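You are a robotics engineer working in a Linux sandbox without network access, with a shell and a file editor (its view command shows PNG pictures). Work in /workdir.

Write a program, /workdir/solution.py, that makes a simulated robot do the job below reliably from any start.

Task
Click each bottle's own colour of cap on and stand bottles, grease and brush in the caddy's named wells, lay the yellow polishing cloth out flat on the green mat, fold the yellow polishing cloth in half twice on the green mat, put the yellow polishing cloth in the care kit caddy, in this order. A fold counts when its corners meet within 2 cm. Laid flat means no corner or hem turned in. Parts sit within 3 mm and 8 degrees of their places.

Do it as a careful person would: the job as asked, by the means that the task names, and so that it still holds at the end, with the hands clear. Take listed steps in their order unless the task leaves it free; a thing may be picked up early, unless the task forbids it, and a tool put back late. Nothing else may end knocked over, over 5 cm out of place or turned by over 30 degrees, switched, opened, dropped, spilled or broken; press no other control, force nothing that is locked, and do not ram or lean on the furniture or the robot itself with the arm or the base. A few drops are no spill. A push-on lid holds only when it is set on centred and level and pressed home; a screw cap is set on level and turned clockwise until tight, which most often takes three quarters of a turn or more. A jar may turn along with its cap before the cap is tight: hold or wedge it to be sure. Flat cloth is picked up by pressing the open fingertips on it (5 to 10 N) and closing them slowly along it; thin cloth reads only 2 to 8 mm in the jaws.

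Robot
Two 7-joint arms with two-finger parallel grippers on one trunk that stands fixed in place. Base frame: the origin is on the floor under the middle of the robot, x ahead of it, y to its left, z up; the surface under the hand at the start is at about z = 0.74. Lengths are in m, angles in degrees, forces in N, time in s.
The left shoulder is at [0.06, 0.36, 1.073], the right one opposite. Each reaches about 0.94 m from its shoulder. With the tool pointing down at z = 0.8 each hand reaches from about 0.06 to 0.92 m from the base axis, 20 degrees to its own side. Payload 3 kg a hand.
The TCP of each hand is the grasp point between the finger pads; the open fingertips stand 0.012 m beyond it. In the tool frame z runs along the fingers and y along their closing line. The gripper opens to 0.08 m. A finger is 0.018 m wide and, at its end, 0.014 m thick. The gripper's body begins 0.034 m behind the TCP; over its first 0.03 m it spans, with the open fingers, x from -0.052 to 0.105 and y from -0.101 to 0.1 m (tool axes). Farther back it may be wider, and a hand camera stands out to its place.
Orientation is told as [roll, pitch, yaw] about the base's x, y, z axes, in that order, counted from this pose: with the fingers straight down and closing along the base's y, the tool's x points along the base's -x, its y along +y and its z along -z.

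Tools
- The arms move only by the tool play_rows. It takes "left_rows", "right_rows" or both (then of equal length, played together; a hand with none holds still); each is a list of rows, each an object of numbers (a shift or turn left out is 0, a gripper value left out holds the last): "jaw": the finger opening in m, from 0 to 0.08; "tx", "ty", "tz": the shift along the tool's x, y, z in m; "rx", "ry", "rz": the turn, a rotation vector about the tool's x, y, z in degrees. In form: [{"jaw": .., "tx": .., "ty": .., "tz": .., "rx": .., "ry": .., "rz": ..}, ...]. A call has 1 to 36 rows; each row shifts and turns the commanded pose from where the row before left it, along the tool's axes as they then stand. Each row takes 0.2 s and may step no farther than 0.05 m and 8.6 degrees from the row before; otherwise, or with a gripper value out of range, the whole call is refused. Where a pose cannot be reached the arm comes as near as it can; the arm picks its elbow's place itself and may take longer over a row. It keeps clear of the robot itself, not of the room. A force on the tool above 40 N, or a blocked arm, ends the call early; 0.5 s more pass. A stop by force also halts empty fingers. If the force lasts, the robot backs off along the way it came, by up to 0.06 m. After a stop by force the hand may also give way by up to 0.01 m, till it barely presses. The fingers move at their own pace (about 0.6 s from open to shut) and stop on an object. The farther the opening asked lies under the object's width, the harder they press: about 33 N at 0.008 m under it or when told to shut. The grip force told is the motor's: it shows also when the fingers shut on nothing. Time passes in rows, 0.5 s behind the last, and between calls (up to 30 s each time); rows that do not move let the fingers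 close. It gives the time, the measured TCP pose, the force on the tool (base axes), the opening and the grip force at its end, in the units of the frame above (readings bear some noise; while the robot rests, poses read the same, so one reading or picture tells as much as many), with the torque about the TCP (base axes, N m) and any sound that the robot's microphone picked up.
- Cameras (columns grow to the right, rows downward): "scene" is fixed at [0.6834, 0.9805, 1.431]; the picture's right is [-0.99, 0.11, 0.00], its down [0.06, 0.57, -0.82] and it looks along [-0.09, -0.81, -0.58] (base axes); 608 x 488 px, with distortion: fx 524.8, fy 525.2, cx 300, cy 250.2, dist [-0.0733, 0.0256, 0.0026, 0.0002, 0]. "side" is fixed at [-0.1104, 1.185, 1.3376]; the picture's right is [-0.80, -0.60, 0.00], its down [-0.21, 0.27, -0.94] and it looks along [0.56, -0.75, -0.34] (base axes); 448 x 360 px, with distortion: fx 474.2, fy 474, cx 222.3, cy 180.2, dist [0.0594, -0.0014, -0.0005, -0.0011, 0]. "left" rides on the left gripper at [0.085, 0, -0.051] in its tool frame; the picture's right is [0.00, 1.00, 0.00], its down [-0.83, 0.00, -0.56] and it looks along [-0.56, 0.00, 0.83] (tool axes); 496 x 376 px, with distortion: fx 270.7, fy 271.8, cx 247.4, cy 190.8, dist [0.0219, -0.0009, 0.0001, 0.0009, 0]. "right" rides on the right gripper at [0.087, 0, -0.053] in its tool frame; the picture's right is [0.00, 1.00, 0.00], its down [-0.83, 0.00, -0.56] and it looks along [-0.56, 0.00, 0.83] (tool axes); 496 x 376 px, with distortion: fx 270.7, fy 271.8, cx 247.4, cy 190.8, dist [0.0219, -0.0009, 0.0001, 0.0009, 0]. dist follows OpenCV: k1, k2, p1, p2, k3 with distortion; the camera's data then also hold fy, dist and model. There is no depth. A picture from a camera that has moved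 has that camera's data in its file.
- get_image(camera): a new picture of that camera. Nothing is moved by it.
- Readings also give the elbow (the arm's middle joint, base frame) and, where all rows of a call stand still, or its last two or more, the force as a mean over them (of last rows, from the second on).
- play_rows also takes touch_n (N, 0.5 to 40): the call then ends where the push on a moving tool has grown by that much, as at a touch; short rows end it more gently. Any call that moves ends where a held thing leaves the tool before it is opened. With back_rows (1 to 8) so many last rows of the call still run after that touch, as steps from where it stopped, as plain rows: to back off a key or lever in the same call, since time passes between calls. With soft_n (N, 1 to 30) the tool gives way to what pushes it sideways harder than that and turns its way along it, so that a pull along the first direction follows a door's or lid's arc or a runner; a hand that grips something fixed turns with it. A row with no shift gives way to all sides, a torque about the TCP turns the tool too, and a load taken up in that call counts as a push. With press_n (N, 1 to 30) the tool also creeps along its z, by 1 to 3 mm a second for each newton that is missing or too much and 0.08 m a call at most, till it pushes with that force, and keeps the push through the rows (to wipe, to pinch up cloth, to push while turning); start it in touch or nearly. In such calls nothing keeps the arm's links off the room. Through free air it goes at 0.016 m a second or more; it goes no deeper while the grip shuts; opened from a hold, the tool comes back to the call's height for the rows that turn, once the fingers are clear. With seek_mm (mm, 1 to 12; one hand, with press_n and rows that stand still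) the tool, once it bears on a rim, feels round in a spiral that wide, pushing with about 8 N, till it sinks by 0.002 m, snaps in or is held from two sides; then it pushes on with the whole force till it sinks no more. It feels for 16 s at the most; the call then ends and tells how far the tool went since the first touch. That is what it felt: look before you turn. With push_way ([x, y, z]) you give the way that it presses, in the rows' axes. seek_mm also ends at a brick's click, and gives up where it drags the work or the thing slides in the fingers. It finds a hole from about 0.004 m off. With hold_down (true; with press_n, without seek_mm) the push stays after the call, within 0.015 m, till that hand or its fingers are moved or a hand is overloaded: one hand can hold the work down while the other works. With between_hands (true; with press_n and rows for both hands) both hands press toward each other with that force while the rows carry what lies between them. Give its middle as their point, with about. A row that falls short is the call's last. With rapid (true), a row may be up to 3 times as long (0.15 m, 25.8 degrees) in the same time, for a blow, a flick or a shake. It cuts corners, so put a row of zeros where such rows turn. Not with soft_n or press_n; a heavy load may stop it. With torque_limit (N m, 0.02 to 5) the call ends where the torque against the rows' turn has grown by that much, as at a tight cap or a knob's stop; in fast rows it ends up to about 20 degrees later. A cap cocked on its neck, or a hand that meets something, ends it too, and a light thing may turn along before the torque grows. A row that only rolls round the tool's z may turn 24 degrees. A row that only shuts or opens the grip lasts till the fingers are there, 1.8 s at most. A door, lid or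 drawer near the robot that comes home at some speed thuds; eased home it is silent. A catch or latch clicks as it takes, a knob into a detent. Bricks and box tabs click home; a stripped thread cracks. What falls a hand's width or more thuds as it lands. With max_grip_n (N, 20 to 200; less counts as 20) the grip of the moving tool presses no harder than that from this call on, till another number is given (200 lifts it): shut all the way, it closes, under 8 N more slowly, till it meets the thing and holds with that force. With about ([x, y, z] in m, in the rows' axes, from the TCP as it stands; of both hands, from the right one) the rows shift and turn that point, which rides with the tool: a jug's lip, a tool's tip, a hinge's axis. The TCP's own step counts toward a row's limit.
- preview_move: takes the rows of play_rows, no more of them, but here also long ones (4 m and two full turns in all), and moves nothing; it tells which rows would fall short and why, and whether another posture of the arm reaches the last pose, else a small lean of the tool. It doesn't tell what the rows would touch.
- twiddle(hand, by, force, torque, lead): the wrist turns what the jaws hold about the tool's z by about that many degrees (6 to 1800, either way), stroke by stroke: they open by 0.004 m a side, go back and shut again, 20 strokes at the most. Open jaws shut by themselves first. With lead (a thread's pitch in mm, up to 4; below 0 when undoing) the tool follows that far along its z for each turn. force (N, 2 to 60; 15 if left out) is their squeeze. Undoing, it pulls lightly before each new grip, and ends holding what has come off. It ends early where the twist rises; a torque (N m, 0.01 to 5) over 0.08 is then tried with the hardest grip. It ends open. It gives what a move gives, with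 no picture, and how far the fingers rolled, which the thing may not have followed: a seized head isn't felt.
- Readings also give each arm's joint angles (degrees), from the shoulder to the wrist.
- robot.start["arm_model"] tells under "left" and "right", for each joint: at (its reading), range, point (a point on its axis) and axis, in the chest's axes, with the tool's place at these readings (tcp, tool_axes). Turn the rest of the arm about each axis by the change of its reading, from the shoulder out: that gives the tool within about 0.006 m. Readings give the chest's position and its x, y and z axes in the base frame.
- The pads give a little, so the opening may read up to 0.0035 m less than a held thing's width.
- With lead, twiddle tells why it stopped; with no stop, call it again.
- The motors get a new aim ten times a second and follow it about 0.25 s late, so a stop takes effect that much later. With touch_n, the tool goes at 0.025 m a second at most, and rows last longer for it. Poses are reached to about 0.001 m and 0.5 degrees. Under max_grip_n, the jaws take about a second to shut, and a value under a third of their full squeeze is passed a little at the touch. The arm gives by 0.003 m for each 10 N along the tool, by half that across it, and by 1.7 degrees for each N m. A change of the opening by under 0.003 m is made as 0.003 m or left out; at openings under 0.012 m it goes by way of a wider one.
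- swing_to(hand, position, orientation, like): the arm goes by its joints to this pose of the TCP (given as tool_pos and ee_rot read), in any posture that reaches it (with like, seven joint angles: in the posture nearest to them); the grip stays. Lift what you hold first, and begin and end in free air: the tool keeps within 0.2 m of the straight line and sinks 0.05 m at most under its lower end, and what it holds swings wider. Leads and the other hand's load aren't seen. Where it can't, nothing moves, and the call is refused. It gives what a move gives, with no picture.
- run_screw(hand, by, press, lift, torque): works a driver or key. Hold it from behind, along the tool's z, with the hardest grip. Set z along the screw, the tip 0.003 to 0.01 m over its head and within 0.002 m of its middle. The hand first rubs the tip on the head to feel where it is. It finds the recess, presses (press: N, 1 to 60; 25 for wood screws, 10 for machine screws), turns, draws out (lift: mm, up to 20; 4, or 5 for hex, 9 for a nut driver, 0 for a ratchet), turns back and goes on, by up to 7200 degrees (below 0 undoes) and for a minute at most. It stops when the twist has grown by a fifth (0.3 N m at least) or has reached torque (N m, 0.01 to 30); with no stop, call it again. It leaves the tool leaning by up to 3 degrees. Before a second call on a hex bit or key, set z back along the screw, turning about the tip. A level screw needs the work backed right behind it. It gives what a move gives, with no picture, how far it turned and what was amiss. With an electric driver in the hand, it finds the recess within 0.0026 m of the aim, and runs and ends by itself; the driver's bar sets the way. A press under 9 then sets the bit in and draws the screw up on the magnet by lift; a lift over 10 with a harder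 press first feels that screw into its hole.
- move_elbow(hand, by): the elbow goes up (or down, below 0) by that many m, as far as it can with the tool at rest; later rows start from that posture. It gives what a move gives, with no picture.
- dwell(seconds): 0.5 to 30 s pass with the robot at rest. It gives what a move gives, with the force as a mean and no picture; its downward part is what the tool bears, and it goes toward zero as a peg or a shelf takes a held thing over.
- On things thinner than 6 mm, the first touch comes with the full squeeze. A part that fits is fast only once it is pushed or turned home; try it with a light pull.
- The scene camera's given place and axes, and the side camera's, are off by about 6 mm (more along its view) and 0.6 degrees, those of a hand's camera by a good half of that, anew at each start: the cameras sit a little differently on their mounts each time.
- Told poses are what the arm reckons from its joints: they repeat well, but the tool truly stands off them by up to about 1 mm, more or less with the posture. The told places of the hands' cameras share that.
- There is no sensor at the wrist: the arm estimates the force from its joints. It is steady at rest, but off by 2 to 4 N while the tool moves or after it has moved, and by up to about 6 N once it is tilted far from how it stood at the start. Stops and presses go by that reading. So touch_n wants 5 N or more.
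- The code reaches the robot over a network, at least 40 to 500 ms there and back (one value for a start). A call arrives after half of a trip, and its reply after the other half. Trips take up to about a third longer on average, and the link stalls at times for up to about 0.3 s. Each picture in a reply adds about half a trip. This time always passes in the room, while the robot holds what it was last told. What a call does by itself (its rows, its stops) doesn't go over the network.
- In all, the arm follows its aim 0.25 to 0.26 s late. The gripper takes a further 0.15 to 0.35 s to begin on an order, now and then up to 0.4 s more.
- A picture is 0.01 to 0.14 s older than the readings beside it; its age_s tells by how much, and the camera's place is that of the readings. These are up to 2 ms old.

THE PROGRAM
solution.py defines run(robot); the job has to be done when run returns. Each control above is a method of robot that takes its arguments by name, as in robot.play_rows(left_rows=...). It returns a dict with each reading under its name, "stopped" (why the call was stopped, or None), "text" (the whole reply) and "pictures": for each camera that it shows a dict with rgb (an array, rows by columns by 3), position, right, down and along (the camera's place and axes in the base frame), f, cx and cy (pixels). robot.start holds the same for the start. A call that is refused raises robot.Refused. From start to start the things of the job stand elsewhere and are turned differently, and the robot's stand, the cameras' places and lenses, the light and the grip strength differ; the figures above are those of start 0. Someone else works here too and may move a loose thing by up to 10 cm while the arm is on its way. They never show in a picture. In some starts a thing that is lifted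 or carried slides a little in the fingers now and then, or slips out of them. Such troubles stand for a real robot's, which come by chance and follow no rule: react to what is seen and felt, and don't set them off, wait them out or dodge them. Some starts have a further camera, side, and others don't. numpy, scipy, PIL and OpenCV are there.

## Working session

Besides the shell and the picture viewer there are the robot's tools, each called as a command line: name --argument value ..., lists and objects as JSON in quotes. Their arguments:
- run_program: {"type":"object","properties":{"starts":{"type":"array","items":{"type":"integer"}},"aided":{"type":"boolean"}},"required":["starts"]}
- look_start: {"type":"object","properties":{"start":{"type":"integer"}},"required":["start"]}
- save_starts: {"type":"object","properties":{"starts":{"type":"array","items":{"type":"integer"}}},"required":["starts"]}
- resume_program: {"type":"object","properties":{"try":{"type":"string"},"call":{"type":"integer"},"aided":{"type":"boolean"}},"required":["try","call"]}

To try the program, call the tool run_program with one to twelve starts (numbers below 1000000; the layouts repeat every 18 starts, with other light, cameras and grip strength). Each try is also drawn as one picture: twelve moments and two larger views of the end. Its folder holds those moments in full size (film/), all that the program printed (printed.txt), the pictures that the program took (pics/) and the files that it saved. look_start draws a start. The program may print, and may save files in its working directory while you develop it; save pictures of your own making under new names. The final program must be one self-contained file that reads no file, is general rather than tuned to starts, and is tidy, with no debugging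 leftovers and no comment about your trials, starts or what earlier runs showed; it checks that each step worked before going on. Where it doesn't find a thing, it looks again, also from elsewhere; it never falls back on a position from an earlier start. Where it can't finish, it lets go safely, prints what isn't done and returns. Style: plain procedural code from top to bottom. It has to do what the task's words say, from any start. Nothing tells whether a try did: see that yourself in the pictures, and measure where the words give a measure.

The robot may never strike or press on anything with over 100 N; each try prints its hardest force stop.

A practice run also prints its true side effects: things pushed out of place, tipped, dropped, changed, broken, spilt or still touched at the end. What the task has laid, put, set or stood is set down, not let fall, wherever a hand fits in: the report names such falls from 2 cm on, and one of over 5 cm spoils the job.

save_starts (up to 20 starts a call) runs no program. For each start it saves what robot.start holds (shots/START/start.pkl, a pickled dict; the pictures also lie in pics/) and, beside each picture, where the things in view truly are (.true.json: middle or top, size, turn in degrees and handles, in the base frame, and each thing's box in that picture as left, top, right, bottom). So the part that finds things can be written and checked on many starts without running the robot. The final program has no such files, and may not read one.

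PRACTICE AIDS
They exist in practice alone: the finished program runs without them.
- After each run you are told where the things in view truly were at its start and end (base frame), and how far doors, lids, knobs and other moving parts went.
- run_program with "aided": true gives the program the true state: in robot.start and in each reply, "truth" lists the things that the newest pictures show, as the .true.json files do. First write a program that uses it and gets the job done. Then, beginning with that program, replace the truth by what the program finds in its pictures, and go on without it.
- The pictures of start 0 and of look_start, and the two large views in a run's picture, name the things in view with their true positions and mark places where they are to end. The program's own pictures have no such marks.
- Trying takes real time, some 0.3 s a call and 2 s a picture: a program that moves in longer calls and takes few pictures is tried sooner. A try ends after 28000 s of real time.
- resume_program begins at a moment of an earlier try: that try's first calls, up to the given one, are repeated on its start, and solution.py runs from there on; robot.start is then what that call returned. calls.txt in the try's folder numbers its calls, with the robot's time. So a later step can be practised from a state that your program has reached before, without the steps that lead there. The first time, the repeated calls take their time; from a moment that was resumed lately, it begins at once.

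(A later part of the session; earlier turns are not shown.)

```bash
cd /workdir; cat src/p0_head.py src/p1_motion.py src/p5_run.py; cat src/exp11.py
```

```text
"""Packs a bicycle care kit: caps the bottles, fills the caddy, then spreads, folds and stows the cloth.

A pose is [x, y, z, yaw, lean_x, lean_y]: the TCP, the turn about the fingers, and the level
direction in which the fingers lean, with the lean in degrees as its length.
"""
import itertools

import cv2
import numpy as np
from scipy.optimize import least_squares
from scipy.spatial.transform import Rotation

HANDS = ('left', 'right')
OTHER = {'left': 'right', 'right': 'left'}
TABLE = 0.74
MAT_TOP = TABLE + 0.002
CLOTH_LEVEL = MAT_TOP + 0.003
TRAVEL_Z, CARRY_Z = TABLE + 0.16, TABLE + 0.22

# The robot: link lengths, the wrist's reach, the least room between the arms, and the hand as boxes (x, y and z limits in tool axes).
UPPER_ARM, FOREARM, WRIST_OFFSET, HAND_LENGTH = 0.3266, 0.3928, 0.088, 0.207
REACH, CROWD = 0.703, 0.01
TIP = 0.012
FINGERS_DOWN = np.diag([-1.0, 1.0, -1.0])
CAMERA_AT, SIGHT_LINE = np.array([0.086, 0.0, -0.052]), np.array([-0.42, 0.0, 0.907])
HAND_BOXES = np.array([[[-0.035, 0.035], [-0.102, 0.102], [-0.11, -0.034]],
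                       [[-0.053, 0.0], [-0.03, 0.03], [-0.11, -0.034]],
                       [[0.0, 0.106], [-0.025, 0.025], [-0.11, -0.036]],
                       [[-0.06, 0.06], [-0.06, 0.06], [-0.28, -0.11]]])

# The things of the job. A label is its u, v and z on the caddy, its length and its breadth.
MAT_SIZE = np.array([0.44, 0.325])
CADDY_SIZE, CADDY_TOP, CADDY_FLOOR = np.array([0.18, 0.268]), TABLE + 0.022, TABLE + 0.004
LABELS = np.array([[0.0697, -0.0529, CADDY_TOP, 0.0238, 0.0106], [0.0251, -0.0529, CADDY_TOP, 0.0374, 0.0093],
                   [-0.0217, -0.0527, CADDY_TOP, 0.0373, 0.0072], [-0.0665, -0.0526, CADDY_TOP, 0.0371, 0.0084],
                   [-0.0006, 0.0452, CADDY_FLOOR, 0.051, 0.011]])
WELLS = {'brush': (-0.0669, -0.0944), 'grease': (-0.0221, -0.0946), 'wash': (0.0248, -0.0948), 'oil': (0.0678, -0.095)}
TRAY, TRAY_HALF = (0.0, 0.044), 0.083
BOTTLES = ('oil', 'wash')
CAP_RADIUS, CAP_HEIGHT, BRUSH_LENGTH = 0.0095, 0.02, 0.06
CAP_SECTIONS = [(True, [(0.0, CAP_RADIUS), (CAP_HEIGHT, CAP_RADIUS)])]
PARTS = {
    'oil': {'colour': 'blue', 'seat': 0.072, 'waist': 0.056, 'sections': [
        (True, [(0.0, 0.0145), (0.027, 0.0145)]), (False, [(0.027, 0.0145), (0.052, 0.0145)]),
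        (True, [(0.052, 0.0145), (0.064, 0.0145), (0.072, 0.007)]), (False, [(0.072, 0.006), (0.078, 0.006), (0.088, 0.002)])]},
    'wash': {'colour': 'green', 'seat': 0.082, 'waist': 0.066, 'sections': [
        (True, [(0.0, 0.0175), (0.028, 0.0175)]), (False, [(0.028, 0.0175), (0.061, 0.0175)]),
        (True, [(0.061, 0.0175), (0.074, 0.0175), (0.082, 0.007)]), (False, [(0.082, 0.006), (0.088, 0.006), (0.098, 0.002)])]},
    'oil cap': {'colour': 'blue', 'sections': CAP_SECTIONS},
    'wash cap': {'colour': 'green', 'sections': CAP_SECTIONS},
    'brush': {'colour': 'wood', 'waist': 0.029, 'sections': [
        (False, [(0.0, 0.01), (0.02, 0.01)]), (True, [(0.02, 0.01), (0.036, 0.01)])]},
    'grease': {'colour': 'grey', 'waist': 0.027, 'sections': [
        (True, [(0.0, 0.02)]), (False, [(0.0, 0.02), (0.038, 0.02)]), (True, [(0.038, 0.02)])]}}
# A fallen part is laid with its top at this yaw off the left arm's bearing, taken at the first tilt and stood up at the second.
LYING_YAW, TAKING_TILT, STANDING_TILT = -160, -45, 33

# Places to look at on the bench (u, v), and from how far.
LOOKOUTS = ((-0.3, 0.04, 0.38), (-0.29, -0.26, 0.38), (-0.08, -0.05, 0.38), (-0.45, -0.3, 0.3), (-0.45, 0.02, 0.3),
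            (-0.27, -0.15, 0.26), (-0.27, 0.08, 0.26), (-0.27, -0.36, 0.26), (0.05, 0.0, 0.38))
CLOTH_LOOKOUTS = ((-0.42, -0.3), (-0.08, 0.0), (-0.3, 0.0), (0.1, 0.0), (-0.2, -0.3))

# The length of the cloth's side, and the least and the most that its outline measures after one and after two good folds.
SIDE = 0.27
FOLDED = {1: ((0.27, 0.132), (0.288, 0.148)), 2: ((0.135, 0.128), (0.154, 0.151))}
# How far apart the corners that show may lie.
CORNER_GAP = 0.0165
# How the cloth is pinched: at a corner, well inside its edge, at the middle of a hem, at the middle of its first fold, and by its
# second fold. For each the opening, how far in from the cloth's edge and then along the closing line, the push, the least that it
# reads in the jaws, and whether the inner finger stays put while the outer one sweeps the edge up.
PINCHES = {'corner': {'jaw': 0.034, 'inset': 0.0105, 'depth': 0.003, 'tilt': 0, 'roll': 3, 'press': 8, 'least': 0.001, 'sweep': True},
           'body': {'jaw': 0.04, 'inset': 0.045, 'depth': 0.0, 'tilt': 0, 'roll': 0, 'press': 8, 'least': 0.001, 'sweep': False},
           'hem': {'jaw': 0.044, 'inset': 0.012, 'depth': 0.0, 'tilt': 0, 'roll': 0, 'press': 8, 'least': 0.001, 'sweep': False},
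           'centre': {'jaw': 0.044, 'inset': 0.014, 'depth': 0.0, 'tilt': 0, 'roll': 0, 'press': 8, 'least': 0.0029, 'sweep': False},
           'spine': {'jaw': 0.06, 'inset': 0.028, 'depth': 0.0, 'tilt': 0, 'roll': 0, 'press': 10, 'least': 0.002, 'sweep': True}}
# The ways on which the hands lay the cloth: how far past the place that it is to lie on, how high, and how far the fingers lean.
# Two hands lay it whole or halved, from in front of the bench or else from over it. One hand lays it by a corner or by its centre.
TWO_HAND_PATHS = {
    'whole': (np.array([(-0.22, 0.29, 0), (-0.22, 0.12, 0), (-0.16, 0.05, 0), (0.07, 0.035, 0), (0.1, 0.02, 0)]),
              np.array([(-0.2, 0.3, 0), (-0.2, 0.265, 0), (-0.12, 0.24, 0), (-0.04, 0.19, 0), (0.04, 0.11, 0), (0.09, 0.04, 0), (0.11, 0.02, 0)])),
    'halved': (np.array([(-0.21, 0.17, 0), (-0.21, 0.06, 0), (-0.17, 0.035, 0), (0.02, 0.02, 0)]),
               np.array([(-0.15, 0.165, 30), (-0.1, 0.125, 30), (-0.03, 0.1, 30), (0.05, 0.04, 20), (0.06, 0.022, 5)]))}
TWO_HAND_PATHS['roughly'] = (TWO_HAND_PATHS['whole'][0] + np.outer([0, 0, 0, 1, 1], [0.035, 0, 0]), TWO_HAND_PATHS['whole'][1])
KITE_PATH = np.array([(-0.22, 0.42), (-0.23, 0.3), (-0.23, 0.12), (-0.16, 0.05), (0.14, 0.028)])
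CENTRE_PATH = ((-0.225, 0.21, 35), (-0.225, 0.07, 35), (-0.17, 0.04, 35), (0.04, 0.03, 25))
STOW_PATH = ((-0.2, 0.04), (-0.12, 0.046), (-0.06, 0.046), (0.005, 0.04), (0.025, 0.027))
# The height at which fingertips just brush flat cloth, and how far the outline falls short of a corner that is curled.
SKIM, CURLED = MAT_TOP + 0.0055, 0.0075
# Shut fingers read less than the first with no cloth between them, and more than the second where they have jammed on the way.
EMPTY, JAMMED = 0.001, 0.007

TRIES, CLOTH_STEPS = 6, 60

robot = None
readings = {}      # the newest value of every reading
aims = {}          # hand -> the pose it was last sent to
mounts = {}        # hand -> correction of its camera's place and turn
world = {}         # what has been found on the bench


class Trouble(Exception):
    """A step did not go as planned; the caller looks again and retries."""


# ---------------------------------------------------------------- geometry

def heading(angle):
    return np.array([np.cos(np.radians(angle)), np.sin(np.radians(angle))])


def angle_of(vector):
    return np.degrees(np.arctan2(vector[1], vector[0]))


def wrap(angle, period=360.0):
    return (angle + period / 2) % period - period / 2


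def unit(vector):
    return vector / max(np.linalg.norm(vector), 1e-9)


def distance(a, b):
    """Level distance between two points."""
    return float(np.hypot(a[0] - b[0], a[1] - b[1]))


def at_height(point, z):
    return np.array([point[0], point[1], z])


def make_pose(point, yaw, lean=(0.0, 0.0)):
    return np.array([*point, yaw, *lean], float)


def tilted(point, yaw, tilt):
    """A pose that leans about the fingers' closing line; a tilt above 0 points them away from the camera."""
    return make_pose(point, yaw, tilt * heading(yaw))


def shifted(pose, dx=0.0, dy=0.0, dz=0.0):
    return pose + [dx, dy, dz, 0, 0, 0]


def tool_axes(pose):
    lean, turn = (cv2.Rodrigues(np.radians(vector))[0] for vector in ([pose[5], -pose[4], 0.0], [0.0, 0.0, pose[3]]))
    return lean @ turn @ FINGERS_DOWN


def measured(hand):
    """The TCP and the tool's axes as they read."""
    turn = Rotation.from_euler('xyz', readings[hand + '_ee_rot'], degrees=True).as_matrix()
    return np.array(readings[hand + '_tool_pos']), turn @ FINGERS_DOWN


def measured_pose(hand):
    """The pose as it reads, with the yaw unwrapped the way the wrist is wound."""
    point, axes = measured(hand)
    lean = unit(axes[:2, 2]) * np.degrees(np.arccos(np.clip(-axes[2, 2], -1, 1)))
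    yaw = angle_of(-(tool_axes(make_pose(point, 0, lean)) @ FINGERS_DOWN).T @ axes[:, 0])
    joints = readings[hand + '_joint angles']
    wound = (joints[6] - joints[0] - joints[2]) * (1 if hand == 'left' else -1)
    return make_pose(point, wound + wrap(yaw - wound), lean)


def bench_point(u, v, z=TABLE):
    """Bench axes start at the mat's middle: u runs away from the caddy, v away from the wall."""
    return at_height(world['mat'] + u * heading(world['mat_yaw']) + v * heading(world['mat_yaw'] + 90), z)


def bench_coords(points):
    axes = np.array([heading(world['mat_yaw']), heading(world['mat_yaw'] + 90)])
    return (np.asarray(points)[..., :2] - world['mat']) @ axes.T


# ---------------------------------------------------------------- what an arm can do

def shoulder(hand):
    return np.array(readings['chest position']) + world['shoulders'][hand]


def bearing(hand, point):
    return angle_of(point[:2] - shoulder(hand)[:2])


def wrist_of(hand, point, axes):
    flange = point - HAND_LENGTH * axes[:, 2]
    arm = unit(flange - shoulder(hand))
    return flange - WRIST_OFFSET * unit(arm - (arm @ axes[:, 2]) * axes[:, 2])


def stretch(hand, pose):
    return np.linalg.norm(wrist_of(hand, pose[:3], tool_axes(pose)) - shoulder(hand))


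def can_reach(hand, pose):
    twist = (pose[3] - bearing(hand, pose)) * (1 if hand == 'left' else -1)
    return 0.22 < stretch(hand, pose) <= REACH + 1e-3 and -200 <= twist <= 105


def reaching(hand, point, yaw, lean=(0.0, 0.0)):
    """A pose at a point that leans farther outward, if the reach demands it."""
    for extra in range(47):
        pose = make_pose(point, yaw, lean + extra * heading(bearing(hand, point)))
        if stretch(hand, pose) <= REACH:
            break
    return pose


def in_reach(hand, point):
    return stretch(hand, make_pose(point, 0, 45 * heading(bearing(hand, point)))) <= REACH


def yaw_choices(hand, point, yaw, period=180):
    """The yaws, a period apart, that the wrist can take at a point."""
    side = 1 if hand == 'left' else -1
    first = bearing(hand, point) + wrap(yaw - bearing(hand, point))
    return [y for y in first + np.arange(-360, 361, period) if -200 <= (y - bearing(hand, point)) * side <= 105]


def hand_boxes(jaw):
    finger = [[[-0.009, 0.009], [jaw / 2, jaw / 2 + 0.014], [-0.01, TIP]],
              [[-0.011, 0.011], [jaw / 2, jaw / 2 + 0.027], [-0.034, -0.01]]]
    twin = [[x, [-y[1], -y[0]], z] for x, y, z in finger]
    return np.concatenate([HAND_BOXES, finger, twin])


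def box_corners(pose, boxes):
    corners = np.array([corner for box in boxes for corner in itertools.product(*box)])
    return pose[:3] + corners @ tool_axes(pose).T


def gap_to_points(pose, boxes, points):
    if not len(points):
        return 1.0
    local = ((points - pose[:3]) @ tool_axes(pose))[:, None, :]
    outside = np.maximum(np.maximum(boxes[:, :, 0] - local, local - boxes[:, :, 1]), 0)
    return float(np.linalg.norm(outside, axis=2).min())


def room_gap(pose, jaw=0.08, points=()):
    """The hand's least distance from the wall, the bench top (its fingers aside) and the points."""
    body = box_corners(pose, HAND_BOXES)
    return min(body[:, 2].min() - MAT_TOP, bench_coords(body)[:, 1].min() - world['wall'] - 0.01,
               gap_to_points(pose, hand_boxes(jaw), points))


def wrist_clears(hand, pose, points):
    """Whether the wrist, which sinks as the hand leans, stays above the points."""
    offsets = points - wrist_of(hand, pose[:3], tool_axes(pose))
    return not ((np.hypot(offsets[:, 0], offsets[:, 1]) < 0.15) & (offsets[:, 2] > -0.066)).any()


def poses_at(hand, point, yaws, jaw, points, tilts=(0,), under=(), lean=(0.0, 0.0)):
    """The ways to have the TCP at a point, come from above, each as its cost and its pose."""
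    tall, points = points[points[:, 2] > TABLE + 0.07], points[np.linalg.norm(points[:, :2] - point[:2], axis=1) < 0.17]
    options = []
    for tilt, wanted in itertools.product(tilts, yaws):
        for yaw in yaw_choices(hand, point, wanted, 360):
            pose = tilted(point + [0, 0, 1e-4 * abs(tilt)], yaw, tilt) + [0, 0, 0, 0, *lean]
            if can_reach(hand, pose) and can_reach(hand, shifted(pose, dz=0.12)) and gap_to_points(pose, HAND_BOXES, under) > 0.002:
                gap = room_gap(pose, jaw, points)
                if gap > 0.003 and wrist_clears(hand, pose, tall) and unhindered(hand, pose) and unhindered(hand, shifted(pose, dz=0.12)):
                    cost = (abs(yaw - bearing(hand, point)) + 0.3 * abs(yaw - aims[hand][3])) / 120 + abs(tilt) / 10
                    options.append((cost + 150 * max(0.02 - gap, 0), pose))
    return options


def cheapest(options):
    """Of some tuples that begin with a cost, the one that costs least; None if there is none."""
    return min((option for option in options if option and np.isfinite(option[0])), key=lambda option: option[0], default=None)


def arm_spheres(hand, pose):
    """The arm as it stands, or elbow up in another pose, with the room that the robot keeps round it: rows of x, y, z and radius."""
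    axes, start = tool_axes(pose), shoulder(hand)
    wrist = wrist_of(hand, pose[:3], axes)
    span = min(np.linalg.norm(wrist - start), UPPER_ARM + FOREARM - 1e-3)
    along = unit(wrist - start)
    ahead = (span ** 2 + UPPER_ARM ** 2 - FOREARM ** 2) / (2 * span)
    elbow = start + along * ahead + unit([0, 0, 1] - along * along[2]) * np.sqrt(max(UPPER_ARM ** 2 - ahead ** 2, 0))
    if np.array_equal(pose, aims[hand]):
        elbow = np.array(readings[hand + '_elbow'])
    spheres = [[*p, 0.085] for p in np.linspace(start, elbow, 4)] + [[*p, 0.085] for p in np.linspace(elbow, wrist, 7)]
    for x, y, z, radius in ((0, 0, -0.26, 0.075), (0, 0, -0.2, 0.075), (0, 0, -0.135, 0.06), (0, -0.07, -0.07, 0.042),
                            (0, 0, -0.07, 0.052), (0, 0.07, -0.07, 0.042), (0.088, 0, -0.06, 0.028), (0, 0, -0.01, 0.03)):
        spheres.append([*(pose[:3] + axes @ [x, y, z]), radius])
    return np.array(spheres)


def arms_gap(poses):
    a, b = (arm_spheres(hand, poses[hand]) for hand in HANDS)
    return float((np.linalg.norm(a[:, None, :3] - b[:, :3], axis=2) - a[:, 3:] - b[:, 3]).min())


# ---------------------------------------------------------------- moving

def call(control, **arguments):
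    try:
        reply = getattr(robot, control)(**arguments)
    except robot.Refused as refusal:
        raise Trouble(f'{control} was refused: {refusal}')
    readings.update({name: value for name, value in reply.items() if name != 'pictures'})
    world['snaps'] += 'snap' in reply['text']
    return reply


def rows_through(hand, poses):
    point, axes = measured(hand)
    rows = []
    for pose in poses:
        next_axes = tool_axes(pose)
        step = [*(axes.T @ (pose[:3] - point)), *Rotation.from_matrix(axes.T @ next_axes).as_rotvec(degrees=True)]
        rows.append(dict(zip(('tx', 'ty', 'tz', 'rx', 'ry', 'rz'), map(float, step))))
        point, axes = pose[:3], next_axes
    return rows


def miss(hand, pose):
    """How far the hand stands from a pose, a degree counting as 2 mm."""
    point, axes = measured(hand)
    turn = Rotation.from_matrix(axes.T @ tool_axes(pose)).magnitude()
    return np.linalg.norm(point - pose[:3]) + 0.002 * np.degrees(turn)


def move_hands(paths, step=0.04, turn=7.0, jaw=None, rest=0, **options):
    """Moves one or both hands through their waypoints. Tells whether a touch that was asked for ended it."""
    now = {hand: aims[hand] if miss(hand, aims[hand]) < 0.003 else measured_pose(hand) for hand in paths}
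    poses = {hand: [] for hand in paths}
    for waypoints in zip(*paths.values()):
        legs = [goal - now[hand] for hand, goal in zip(paths, waypoints)]
        count = max(max(np.linalg.norm(leg[:3]) / step, (abs(leg[3]) + np.linalg.norm(leg[4:])) / turn) for leg in legs)
        count = max(1, int(np.ceil(count - 1e-6)))
        for hand, goal in zip(paths, waypoints):
            poses[hand] += list(np.linspace(now[hand], goal, count + 1)[1:])
            now[hand] = goal
    for hand in paths:
        poses[hand] += [now[hand]] * rest
    while any(poses.values()):
        rows = {hand + '_rows': rows_through(hand, poses[hand][:36]) for hand in paths}
        for hand in paths:
            if jaw is not None:
                rows[hand + '_rows'][0]['jaw'] = float(jaw)
            aims[hand], poses[hand] = poses[hand][:36][-1], poses[hand][36:]
        stopped = call('play_rows', **rows, **options)['stopped']
        short = astray(paths) and ('touch_n' not in options or 'out of reach' in readings['text'])
        if short and not stopped and 'out of reach' not in readings['text']:
            stopped = call('play_rows', **{hand + '_rows': rows_through(hand, [aims[hand]]) for hand in paths})['stopped']
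            short = astray(paths)
        if stopped or astray(paths):
            aims.update({hand: measured_pose(hand) for hand in paths})
        if stopped and 'as much as was asked' in stopped:
            return True
        if stopped or short:
            raise Trouble(stopped or 'an arm fell short')
    return False


def astray(hands):
    return any(miss(hand, aims[hand]) > 0.012 for hand in hands)


def move(hand, *waypoints, **options):
    return move_hands({hand: waypoints}, **options)


def set_jaws(hands, jaw, **options):
    """Opens or shuts the fingers where the hands stand."""
    stopped = call('play_rows', **{hand + '_rows': [{'jaw': float(jaw)}, {}] for hand in hands}, **options)['stopped']
    if stopped and jaw == 0:
        aims.update({hand: measured_pose(hand) for hand in hands})
        raise Trouble(stopped)


def width(hand):
    return readings[hand + '_width']


def lifted(hand, pose, z):
    """The same pose, no lower than z, leaning more if the reach demands it."""
    return reaching(hand, at_height(pose, max(pose[2], z)), pose[3], pose[4:])


def path_gap(hand, waypoints):
    """How near a hand's arm comes to the other one on its way through some poses."""
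    path = np.concatenate([np.linspace(a, b, 6)[1:] for a, b in zip([aims[hand]] + waypoints, waypoints)])
    return min(arms_gap({hand: pose, OTHER[hand]: aims[OTHER[hand]]}) for pose in path)


def unhindered(hand, pose, room=0.012):
    """Whether a pose is clear of the other arm, if that one holds the cloth and so can't make way."""
    return OTHER[hand] not in world['pinched'] or arms_gap({hand: pose, OTHER[hand]: aims[OTHER[hand]]}) > room


def make_way(hand, waypoints):
    if OTHER[hand] not in world['pinched'] and path_gap(hand, waypoints) < 0.05:
        park(OTHER[hand], [aims[hand]] + waypoints)


def travel(hand, goal, z=TRAVEL_Z, **options):
    """Up, across above everything on the bench and round the other arm, and down to the goal."""
    if aims[hand][2] > TRAVEL_Z - 0.05:
        raise_elbow(hand)
    legs = [lifted(hand, aims[hand], z), lifted(hand, goal, z), goal]
    if distance(aims[hand], goal) < 0.02 and abs(aims[hand][3] - goal[3]) < 10:
        legs = [goal]
    make_way(hand, legs)
    if len(legs) > 1 and path_gap(hand, legs) < 0.02:
        middle = (legs[0] + legs[1]) / 2
        bends = [shifted(middle, *(aside * unit((middle - aims[OTHER[hand]])[:2]))) for aside in (0.0, 0.06, 0.12, 0.2, 0.3)]
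        routes = [[legs[0], lifted(hand, bend, z), *legs[1:]] for bend in bends if in_reach(hand, bend[:3])]
        legs = max(routes or [legs], key=lambda route: min(path_gap(hand, route), 0.03))
    starts = [aims[hand]] + legs
    move(hand, *([leg for leg, start in zip(legs, starts) if np.abs(leg - start).max() > 1e-4] or [goal]), **options)


def park(hand, others):
    """Takes a hand back near its shoulder, clear of the wall and of the poses that the other hand is to take."""
    options = []
    for angle, span in itertools.product(range(-75, 76, 15), (0.3, 0.38, 0.5)):
        pose = make_pose(at_height(shoulder(hand)[:2] + span * heading(angle), TABLE + 0.36), angle)
        gap = min(arms_gap({hand: pose, OTHER[hand]: other}) for other in others)
        options.append((min(gap, 0.22) - 5 * max(0.07 - room_gap(pose), 0) - 0.03 * distance(pose, aims[hand]) - 2e-4 * abs(angle), pose))
    goal = max(options, key=lambda option: option[0])[1]
    if miss(hand, goal) > 0.02:
        move(hand, lifted(hand, aims[hand], TRAVEL_Z + 0.05), goal)
        raise_elbow(hand)


def raise_elbow(hand, drift=45):
    """Undoes the sideways drift of the elbow that turns of the wrist bring about."""
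    if abs(readings[hand + '_joint angles'][2]) > drift:
        call('move_elbow', hand=hand, by=0.3)


# ---------------------------------------------------------------- the job

def find_bench():
    views = [prepared(picture, camera) for camera, picture in robot.start['pictures'].items()]
    for hand in (None, *HANDS):
        if hand:
            inward = 0.12 * heading(bearing(hand, aims[hand]))
            move(hand, shifted(aims[hand], *-inward, 0.05))
            views = [look(camera) for camera in robot.start['pictures']]
        mat = find_mat(views)
        if mat:
            world['mat'], world['mat_yaw'] = mat
            world['wall'] = find_wall(views)
            if world['wall']:
                world['heap_grid'] = make_grid(bench_point(-0.1, -0.15), world['mat_yaw'], 0.5, 0.36, 0.01)
                world['heaps'] = {colour: np.zeros(world['heap_grid'].shape[:2]) for colour in ('orange', 'yellow')}
                return
    raise Trouble('the mat and the bench are not to be seen')


def loose_parts():
    return [name for name in PARTS if name not in world['stowed'] and not (name.endswith(' cap') and world['capped'].get(name[:-4]))]


def make_safe():
    """Recovers from a mishap, also from one that happens meanwhile."""
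    for attempt in range(4):
        try:
            return recover(turning=not attempt)
        except Trouble as trouble:
            print(f'While making things safe: {trouble}.')
            back_off()
    if world['pinched']:
        set_jaws(world['pinched'], 0.03)
        world['pinched'].clear()


def persist(step, *arguments):
    """Does a step; after a mishap it makes things safe, looks again and tries anew."""
    for attempt in range(TRIES):
        try:
            if attempt and loose_parts():
                for name in sorted(world['fallen'] | {world['handled']} & set(WELLS) - world['stowed']):
                    stand_up(name)
                search('caddy', *loose_parts())
            return step(*arguments)
        except Trouble as trouble:
            print(f'A step went wrong: {trouble}.')
            make_safe()
    raise Trouble('the same step went wrong too often')


def pack_cloth():
    persist(find_mat_closely)
    world['cloth'] = bench_point(*CLOTH_LOOKOUTS[0])[:2]
    if not any(persist(cloth_step) for _ in range(CLOTH_STEPS)):
        raise Trouble('the cloth would not lie as it should')


def undone():
    return ([f'cap the {bottle} bottle' for bottle in BOTTLES if not world['capped'].get(bottle)]
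            + [f'stand the {name} in its well' for name in WELLS if name not in world['stowed']]
            + ['lay the cloth flat and fold it', 'fold the cloth again', 'put the cloth in the caddy'][len(world['spines']):])


def run(the_robot):
    global robot
    robot = the_robot
    readings.update(robot.start)
    aims.update({hand: measured_pose(hand) for hand in HANDS})
    mounts.clear()
    world.clear()
    world.update({'shoulders': {hand: np.array(robot.start['arm_model'][hand]['point'][0]) for hand in HANDS}, 'parts': {}, 'held': {},
                  'capped': {}, 'stowed': set(), 'fallen': set(), 'handled': None, 'pinched': set(), 'leading': [], 'laid by': None, 'strokes': 0, 'missed': [], 'spines': [], 'snaps': 0})
    try:
        find_bench()
        persist(search, 'caddy', *PARTS)
        for hand in HANDS:
            persist(calibrate, hand)
        for bottle in BOTTLES:
            persist(click_cap, bottle)
        for name in WELLS:
            persist(stand_in_well, name)
        pack_cloth()
    except Trouble as trouble:
        make_safe()
        print(f'Gave up, as {trouble}. Not done: ' + '; '.join(undone()) + '.')


TMAX=900
RNG=[]; DROPS=[]
def tr(name):
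    t=[t for t in TRUTH if name in t['name'].lower() and 'cap' not in t['name'] and 'well' not in t['name']]
    return t[0] if t else None
_iw=into_well
def into_well(hand,name):
    if not RNG:
        RNG.append(np.random.default_rng(int(1e4*abs(robot.start['left_tool_pos'][0]+robot.start['right_tool_pos'][1])))); r=RNG[0]
        DROPS.extend([['brush','grease'],['grease','wash'],['brush','oil'],['grease','oil']][r.integers(4)])
    if name in DROPS:
        DROPS.remove(name); r=RNG[0]; p=aims[hand].copy(); p[:2]+=r.uniform(0,0.25)*(well_place(name)[0][:2]-p[:2]); p[2]=TABLE+r.uniform(0.12,0.16)+0.07*(name in BOTTLES)
        q=tilted(p[:3],p[3],r.choice([-1,1])*r.uniform(20,35))+[0,0,0,0,*r.uniform(10,25)*r.choice([-1,1])*heading(p[3]+90)]
        if not can_reach(hand,q): q=reaching(hand,p[:3],p[3],35*heading(bearing(hand,p)))
        move(hand,reaching(hand,p[:3],p[3]),q); set_jaws([hand],0.08); call('dwell',seconds=1.0); move(hand,reaching(hand,p[:3],p[3])); look('scene'); print('DROP',name,tr(name))
        raise Trouble('dropped')
    return _iw(hand,name)
_hf=has_fallen
def has_fallen(name):
    if readings['t']>TMAX-200: raise SystemError('time')
    f=_hf(name); t=tr(name); p=world['parts'].get(name)
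    print('  '*DEPTH[0]+'F|',name,'#%d t%.0f'%(len(LOG)-1,readings['t']),f,p and (bench_coords(p[0]).round(3).tolist(),round(p[1]%360)),t and ('off %.0f'%(1000*distance(p[0],t['centre'])) if p else '', 'tilt',t['tilt'],'yaw',t['yaw'],'z',t['centre'][2]))
    return f
_fa=fit_attitude
def fit_attitude(views,name,near,reach):
    f=_fa(views,name,near,reach); print('  '*DEPTH[0]+' att',len(views),'%.2f'%f[0],bench_coords(f[1]).round(3),f[2],f[3]); return f
traced('stand_up')
def pack_cloth(): look('scene'); print('RIGID DONE',readings['t'])
```

```bash
cd /workdir; grep -n "^def " src/p2_vision.py | tr '\n' ' ' | cut -c1-2500; echo; sed -n '/^def floor_at/,/^def find_part/p' src/p2_vision.py | head -190; sed -n '/^def find_part/,/^$/p' src/p2_vision.py; cat t69.py; tail -5 runs/073_start105/out.txt
```

```text
5:def prepared(picture, camera): 20:def hiding(view, points, margin=4): 27:def mounted(view, mount): 34:def look(camera): 38:def ramp(value, low, high): 42:def balanced(rgb): 54:def colour_maps(rgb): 73:def project(view, points): 83:def on_level(view, pixels, z): 90:def make_grid(middle, yaw, half_length, half_width, cell): 96:def grid_points(grid, cells): 100:def grid_cells(grid, points): 104:def from_above(view, grid, z, *names): 110:def disc(radius): 114:def blobs(mask, least=1): 121:def rectangle(points): 129:def find_mat(views): 144:def find_wall(views): 159:def find_words(view, middle, reach): 176:def caddy_points(caddy, local): 181:def find_caddy(view, near, reach=0.25): 207:def fit_mount(sightings, caddy): 220:def outline(name, section, yaw, fallen): 234:def silhouette(view, grid, level, name, foot, yaw, fallen=False): 244:def stencil(view, grid, level, name, foot, yaw): 251:def sections(name): 259:def skin(name, foot, yaw): 266:def part_height(name): 270:def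 foot_radius(name): 274:def fit_lid(view, foot, reach, cell): 293:def fit_part(view, name, foot, yaw=0.0, reach=0.008, cell=0.0005): 315:def edge_field(maps, faint): 323:def fit_edges(views, name, near, yaws, fallen, reach, cell): 340:def fit_attitude(views, name, near, reach): 349:def lid_yaw(views, foot, yaw): 358:def view_middle(view): 363:def part_guesses(view, name): 375:def find_part(view, name): 390:def on_bench(point, beyond=0.05): 395:def caddy_coords(points): 400:def floor_at(point): 409:def find_cloth(view, level=CLOTH_LEVEL): 428:def fit_line(points): 434:def find_corners(outline, clear): 451:def hem_flaws(cloth, a, b): 459:def tip_of(outline, near, outward, reach, pull=0.0): 468:def spot_again(view, spot, eye): 481:def box_tips(cloth): 488:def square_corners(cloth): 498:def top_edge(view, corner, along, inward): 522:def corner_gap(cloth): 

def floor_at(point):
    """The height of what a part would stand on at a point."""
    if 'caddy' in world and (np.abs(caddy_coords(point)) < CADDY_SIZE / 2).all():
        return CADDY_FLOOR
    return MAT_TOP if (np.abs(bench_coords(point)) < MAT_SIZE / 2).all() else TABLE


# ---------------------------------------------------------------- finding the cloth

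def find_cloth(view, level=CLOTH_LEVEL):
    """The cloth's outline (anticlockwise, a point every 2 mm), its area, middle and corners; None if it isn't seen."""
    grid = make_grid(view_middle(view), 0, 0.4, 0.4, 0.001)
    yellow, free = from_above(view, grid, level, 'yellow', 'free')
    mask = cv2.morphologyEx((yellow * free > 0.5).astype(np.uint8), cv2.MORPH_CLOSE, disc(1))
    contours = cv2.findContours(cv2.morphologyEx(mask, cv2.MORPH_OPEN, disc(1)), cv2.RETR_EXTERNAL, cv2.CHAIN_APPROX_NONE)[0]
    contour = max(contours, key=cv2.contourArea, default=None)
    if contour is None or cv2.contourArea(contour) < 2000:
        return None
    cells = contour[::1 if cv2.contourArea(contour, True) > 0 else -1, 0].astype(float)
    cells = np.mean([np.roll(cells, k, axis=0) for k in (-1, 0, 1)], axis=0)
    way = np.cumsum(np.linalg.norm(cells - np.roll(cells, 1, axis=0), axis=1))
    cells = np.column_stack([np.interp(np.arange(0, way[-1], 2), way, axis, period=way[-1]) for axis in cells.T])
    clear = cv2.erode((free > 0.5).astype(np.uint8), disc(4), borderValue=0)[tuple(np.round(cells).astype(int).T[::-1])] > 0
    moments, points = cv2.moments(contour), grid_points(grid, cells)
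    return {'view': view, 'outline': points, 'whole': clear.all(), 'area': moments['m00'] * 1e-6, 'corners': find_corners(points, clear),
            'middle': grid_points(grid, [moments['m10'] / moments['m00'], moments['m01'] / moments['m00']])}


def fit_line(points):
    """A point of the line through some points, its direction from the first to the last, and their scatter round it."""
    _, spread, axes = np.linalg.svd(points - points.mean(axis=0))
    return points.mean(axis=0), axes[0] * np.sign(axes[0] @ (points[-1] - points[0])), spread[1] / np.sqrt(len(points))


def find_corners(outline, clear):
    """The tips of an outline, each with how much it looks like a corner of the cloth itself: square, sharp and straight."""
    ahead, behind = ((np.roll(outline, k, axis=0) - outline).T for k in (-8, 8))
    angles = (angle_of(behind) - angle_of(ahead)) % 360
    corners = []
    for k in np.flatnonzero((angles < 145) & (angles <= np.min([np.roll(angles, k) for k in range(-7, 8)], axis=0))):
        if clear[np.arange(k - 8, k + 9) % len(clear)].all():
            (a, first, bent_a), (b, second, bent_b) = (fit_line(outline[(k + way * np.arange(2, 14)) % len(outline)]) for way in (1, -1))
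            angle = (angle_of(second) - angle_of(first)) % 360
            meet = a + first * np.linalg.lstsq(np.column_stack([first, -second]), b - a, rcond=None)[0][0]
            blunt = np.linalg.norm(outline - meet, axis=1).min()
            flaws = ((angle - 90) / 22) ** 2 + (max(blunt - 0.0012, 0) / 0.002) ** 2 + ((bent_a + bent_b) / 0.0015) ** 2
            corners.append({'kind': 'corner', 'at': meet if blunt < 0.004 else outline[k], 'inward': heading(angle_of(first) + angle / 2),
                            'quality': float(np.exp(-flaws / 2)), 'index': k})
    return corners


def hem_flaws(cloth, a, b):
    """How little the outline, going anticlockwise from one tip to another, looks like one whole hem; under 5 it does."""
    line, outline = angle_of(b['at'] - a['at']), np.roll(cloth['outline'], -a['index'], axis=0)
    bend = np.abs((outline[:(b['index'] - a['index']) % len(outline)] - a['at']) @ heading(line + 90)).max()
    skews = wrap(np.array([angle_of(a['inward']) - 45, angle_of(b['inward']) - 135]) - line)
    return ((distance(a['at'], b['at']) - SIDE) / 0.012) ** 2 + (bend / 0.016) ** 2 + ((skews / 16) ** 2).sum() + 2 - a['quality'] - b['quality']


def tip_of(outline, near, outward, reach, pull=0.0):
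    """The point of an outline, within a reach of some place, that lies farthest in a direction; None if there is none.

    With some pull, the point of a straight stretch is the one abreast of the place.
    """
    points = outline[np.linalg.norm(outline - near, axis=1) < reach]
    return points[(points @ outward - pull * np.abs((points - near) @ [-outward[1], outward[0]])).argmax()] if len(points) else None


def spot_again(view, spot, eye):
    """Where a spot on the cloth's edge lies that was first seen from an eye. It may stand up, so it is sought along that first ray."""
    cloth, foot, options = find_cloth(view), at_height(spot['at'], CLOTH_LEVEL), []
    for rise in np.arange(0.0, 0.04, 0.002) if cloth else ():
        place = on_level(view, project(view, foot + rise * (eye - foot) / (eye - foot)[2]), CLOTH_LEVEL)[0]
        tip = tip_of(cloth['outline'], place, -spot['inward'], 0.015, 0.4)
        if tip is not None:
            options.append((distance(tip, place) + 0.15 * rise, on_level(view, project(view, at_height(tip, CLOTH_LEVEL)), CLOTH_LEVEL + rise)[0]))
    if not options:
        raise Trouble('the cloth is not where it was seen')
    return cheapest(options)[1]


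def box_tips(cloth):
    """The four corners, anticlockwise, of a cloth that is roughly a rectangle; the first two share a short side."""
    middle, yaw, _, _ = rectangle(cloth['outline'])
    return [{'kind': 'corner', 'at': tip_of(cloth['outline'], middle, heading(angle), 1.0), 'inward': -heading(angle)}
            for angle in yaw + np.arange(-45, 270, 90)]


def square_corners(cloth):
    """Where the four hems of a cloth that lies nearly flat would meet, anticlockwise, each with how far the outline falls short of it."""
    points, (middle, yaw, _, _) = cloth['outline'], rectangle(cloth['outline'])
    offsets, angles = points - middle, yaw + np.arange(0, 360, 90)
    hems = [fit_line(points[(offsets @ heading(angle) > 0.08) & (np.abs(offsets @ heading(angle + 90)) < 0.11)]) for angle in angles]
    meets = [a + first * np.linalg.lstsq(np.column_stack([first, -second]), b - a, rcond=None)[0][0]
             for (a, first, _), (b, second, _) in zip(hems, hems[1:] + hems[:1])]
    return [{'at': meet, 'inward': unit(middle - meet), 'short': np.linalg.norm(points - meet, axis=1).min()} for meet in meets]


def top_edge(view, corner, along, inward):
    """Where the top layer of a folded cloth ends short of a side: the innermost straight step in brightness that runs from near a corner.

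    Gives a point of that edge and its direction; None if none shows.
    """
    cell, rows, columns = 0.0007, np.arange(-17, 72), np.arange(140)
    rgb, yellow = from_above(view, corner + cell * (columns[None, :, None] * along + rows[:, None, None] * inward), CLOTH_LEVEL, 'rgb', 'yellow')
    inside = cv2.erode((yellow > 0.5).astype(np.float32), disc(3))
    fine, broad = (cv2.GaussianBlur(np.log(rgb.sum(axis=2) + 30) * inside, (0, 0), blur) / (cv2.GaussianBlur(inside, (0, 0), blur) + 1e-6)
                   for blur in (1, 3))
    steps = np.clip(np.gradient(fine - broad, axis=0), -0.02, 0.02) * cv2.erode(inside, disc(1))
    noise = 1.5 * np.median(np.abs(steps[inside > 0])) * np.sqrt(len(columns))
    lines = np.array(list(itertools.product(rows, np.arange(-0.25, 0.1, 0.005))))
    tracks = np.clip(np.round(lines[:, :1] + lines[:, 1:] * columns).astype(int), rows[0], rows[-1])
    edges = []
    for _ in range(3):
        scores = steps[tracks - rows[0], columns].sum(axis=1)
        if scores.max() > max([11 * noise] + [0.4 * score for _, _, score in edges]):
            edges.append((*lines[scores.argmax()], scores.max()))
            steps[np.abs(rows[:, None] - tracks[scores.argmax()]) < 5] = 0
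    depth, slant, _ = max(edges, default=(None, None, None))
    return None if depth is None else (corner + cell * depth * inward, unit(along + slant * inward))


def corner_gap(cloth):
    """The way from the top corner of the twice folded cloth to the farthest of its other corners that shows."""
    points, yaw = cloth['outline'], rectangle(cloth['outline'])[1]
    along, inward = (heading(spine + wrap(yaw - spine, 90)) for spine in world['spines'])
    corner = tip_of(points, cloth['middle'], -along - inward, 1.0)
    tips = [tip_of(points, corner, -heading(angle) @ [inward, along], 0.06) for angle in (20, 45, 70)]
    edge = top_edge(cloth['view'], corner, along, inward)
    if edge:
        across = unit(inward - (inward @ edge[1]) * edge[1])
        offsets = points - edge[0] - 0.002 * across
        tips.insert(0, points[(np.abs(offsets @ across) + 0.02 * np.abs(offsets @ edge[1])).argmin()] - 0.002 * across)
    return max((tip - tips[0] for tip in tips), key=np.linalg.norm)
def find_part(view, name):
    """The best fit of a part in a view; None if it isn't there. A fallen part is only sought where it was last seen."""
    if name in world['fallen']:
        foot, yaw = world['parts'][name]
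        best = fit_edges([view], name, foot, yaw + np.arange(-16, 17, 2), True, 0.02, 0.001)
        return best if best[0] > 0.45 else None
    fits = [fit_part(view, name, foot, yaw, 0.02, 0.001) for foot, yaw in part_guesses(view, name)]
    fits = [fit_part(view, name, at_height(foot, floor_at(foot)), yaw, 0.003) for score, foot, yaw in fits if score > 0.4]
    best = max(fits, key=lambda fit: fit[0], default=None)
    if best and name == 'grease':
        expected = name in world['parts'] and distance(best[1], world['parts'][name][0]) < 0.015
        return best if best[0] > (0.72 if expected else 0.82) else None
    return best if best and best[0] > 0.55 else None

from off import *
G=load(*all_parts()); globals().update(G)
for r in ('072_start40','072_start47','072_start43','072_start44','072_start49'):
    L=log(r); restore(G,L[13]); keep=dict(world['parts'])
    for name in ('brush','grease','oil','wash'):
        t0=time.time(); world['parts']=dict(keep); world['fallen']={name}; world['held']={}
        c=[sum(bool(pose_for(h,name,(keep[name][0],y),0.016)) for h in HANDS) for y in range(0,360,30)]; out=''.join(map(str,c))
        del world['parts'][name]
        for h in HANDS:
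            world['held']={h:(name,0.02,0.03,0)}
            try: p=free_spot(h,name,0,['left']); out+=' %s %s'%(h[0],bench_coords(p).round(2))
            except Trouble as e: out+=' %s none'%h[0]
        world['fallen']=set(); world['held']={'left':(name,PARTS[name]['waist']+0.007,0.03,STANDING_TILT)}
        try: p=free_spot('left',name,STANDING_TILT,['left']); out+=' up %s yaw %d gap %.4f'%(bench_coords(p).round(2),p[3]-bearing('left',p),room_gap(p))
        except Trouble as e: out+=' up none'
        f=bench_point(-0.1,0.04,MAT_TOP); world['fallen']={name}; world['held']={}
        out+=' take '+''.join('01'[bool(can_stand_up(name,(f,bearing('left',f)+LYING_YAW+d)))] for d in range(-30,31,10))
        out+=' views '+''.join('01'[bool(viewpoint(h,f+[0,0,0.02],0.22,s*np.array([40,60,20,0]),(10,0,20,30)))] for h in HANDS for s in (1,-1))
        print(r[-2:],name,out,'%.1fs'%(time.time()-t0))
recover () t 397.2 #63
Gave up, as the same step went wrong too often. Not done: stand the oil in its well; lay the cloth flat and fold it; fold the cloth again; put the cloth in the caddy.
{'left': array([3.55824086e+00, 1.72140571e+00, 2.75460327e+00, 1.52001760e-01,
       3.73437786e-04, 8.68601357e-02]), 'right': array([-3.59455883, -0.64684147,  2.53976188, -0.39114001,  0.07057215,
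       -0.06212688])}
```

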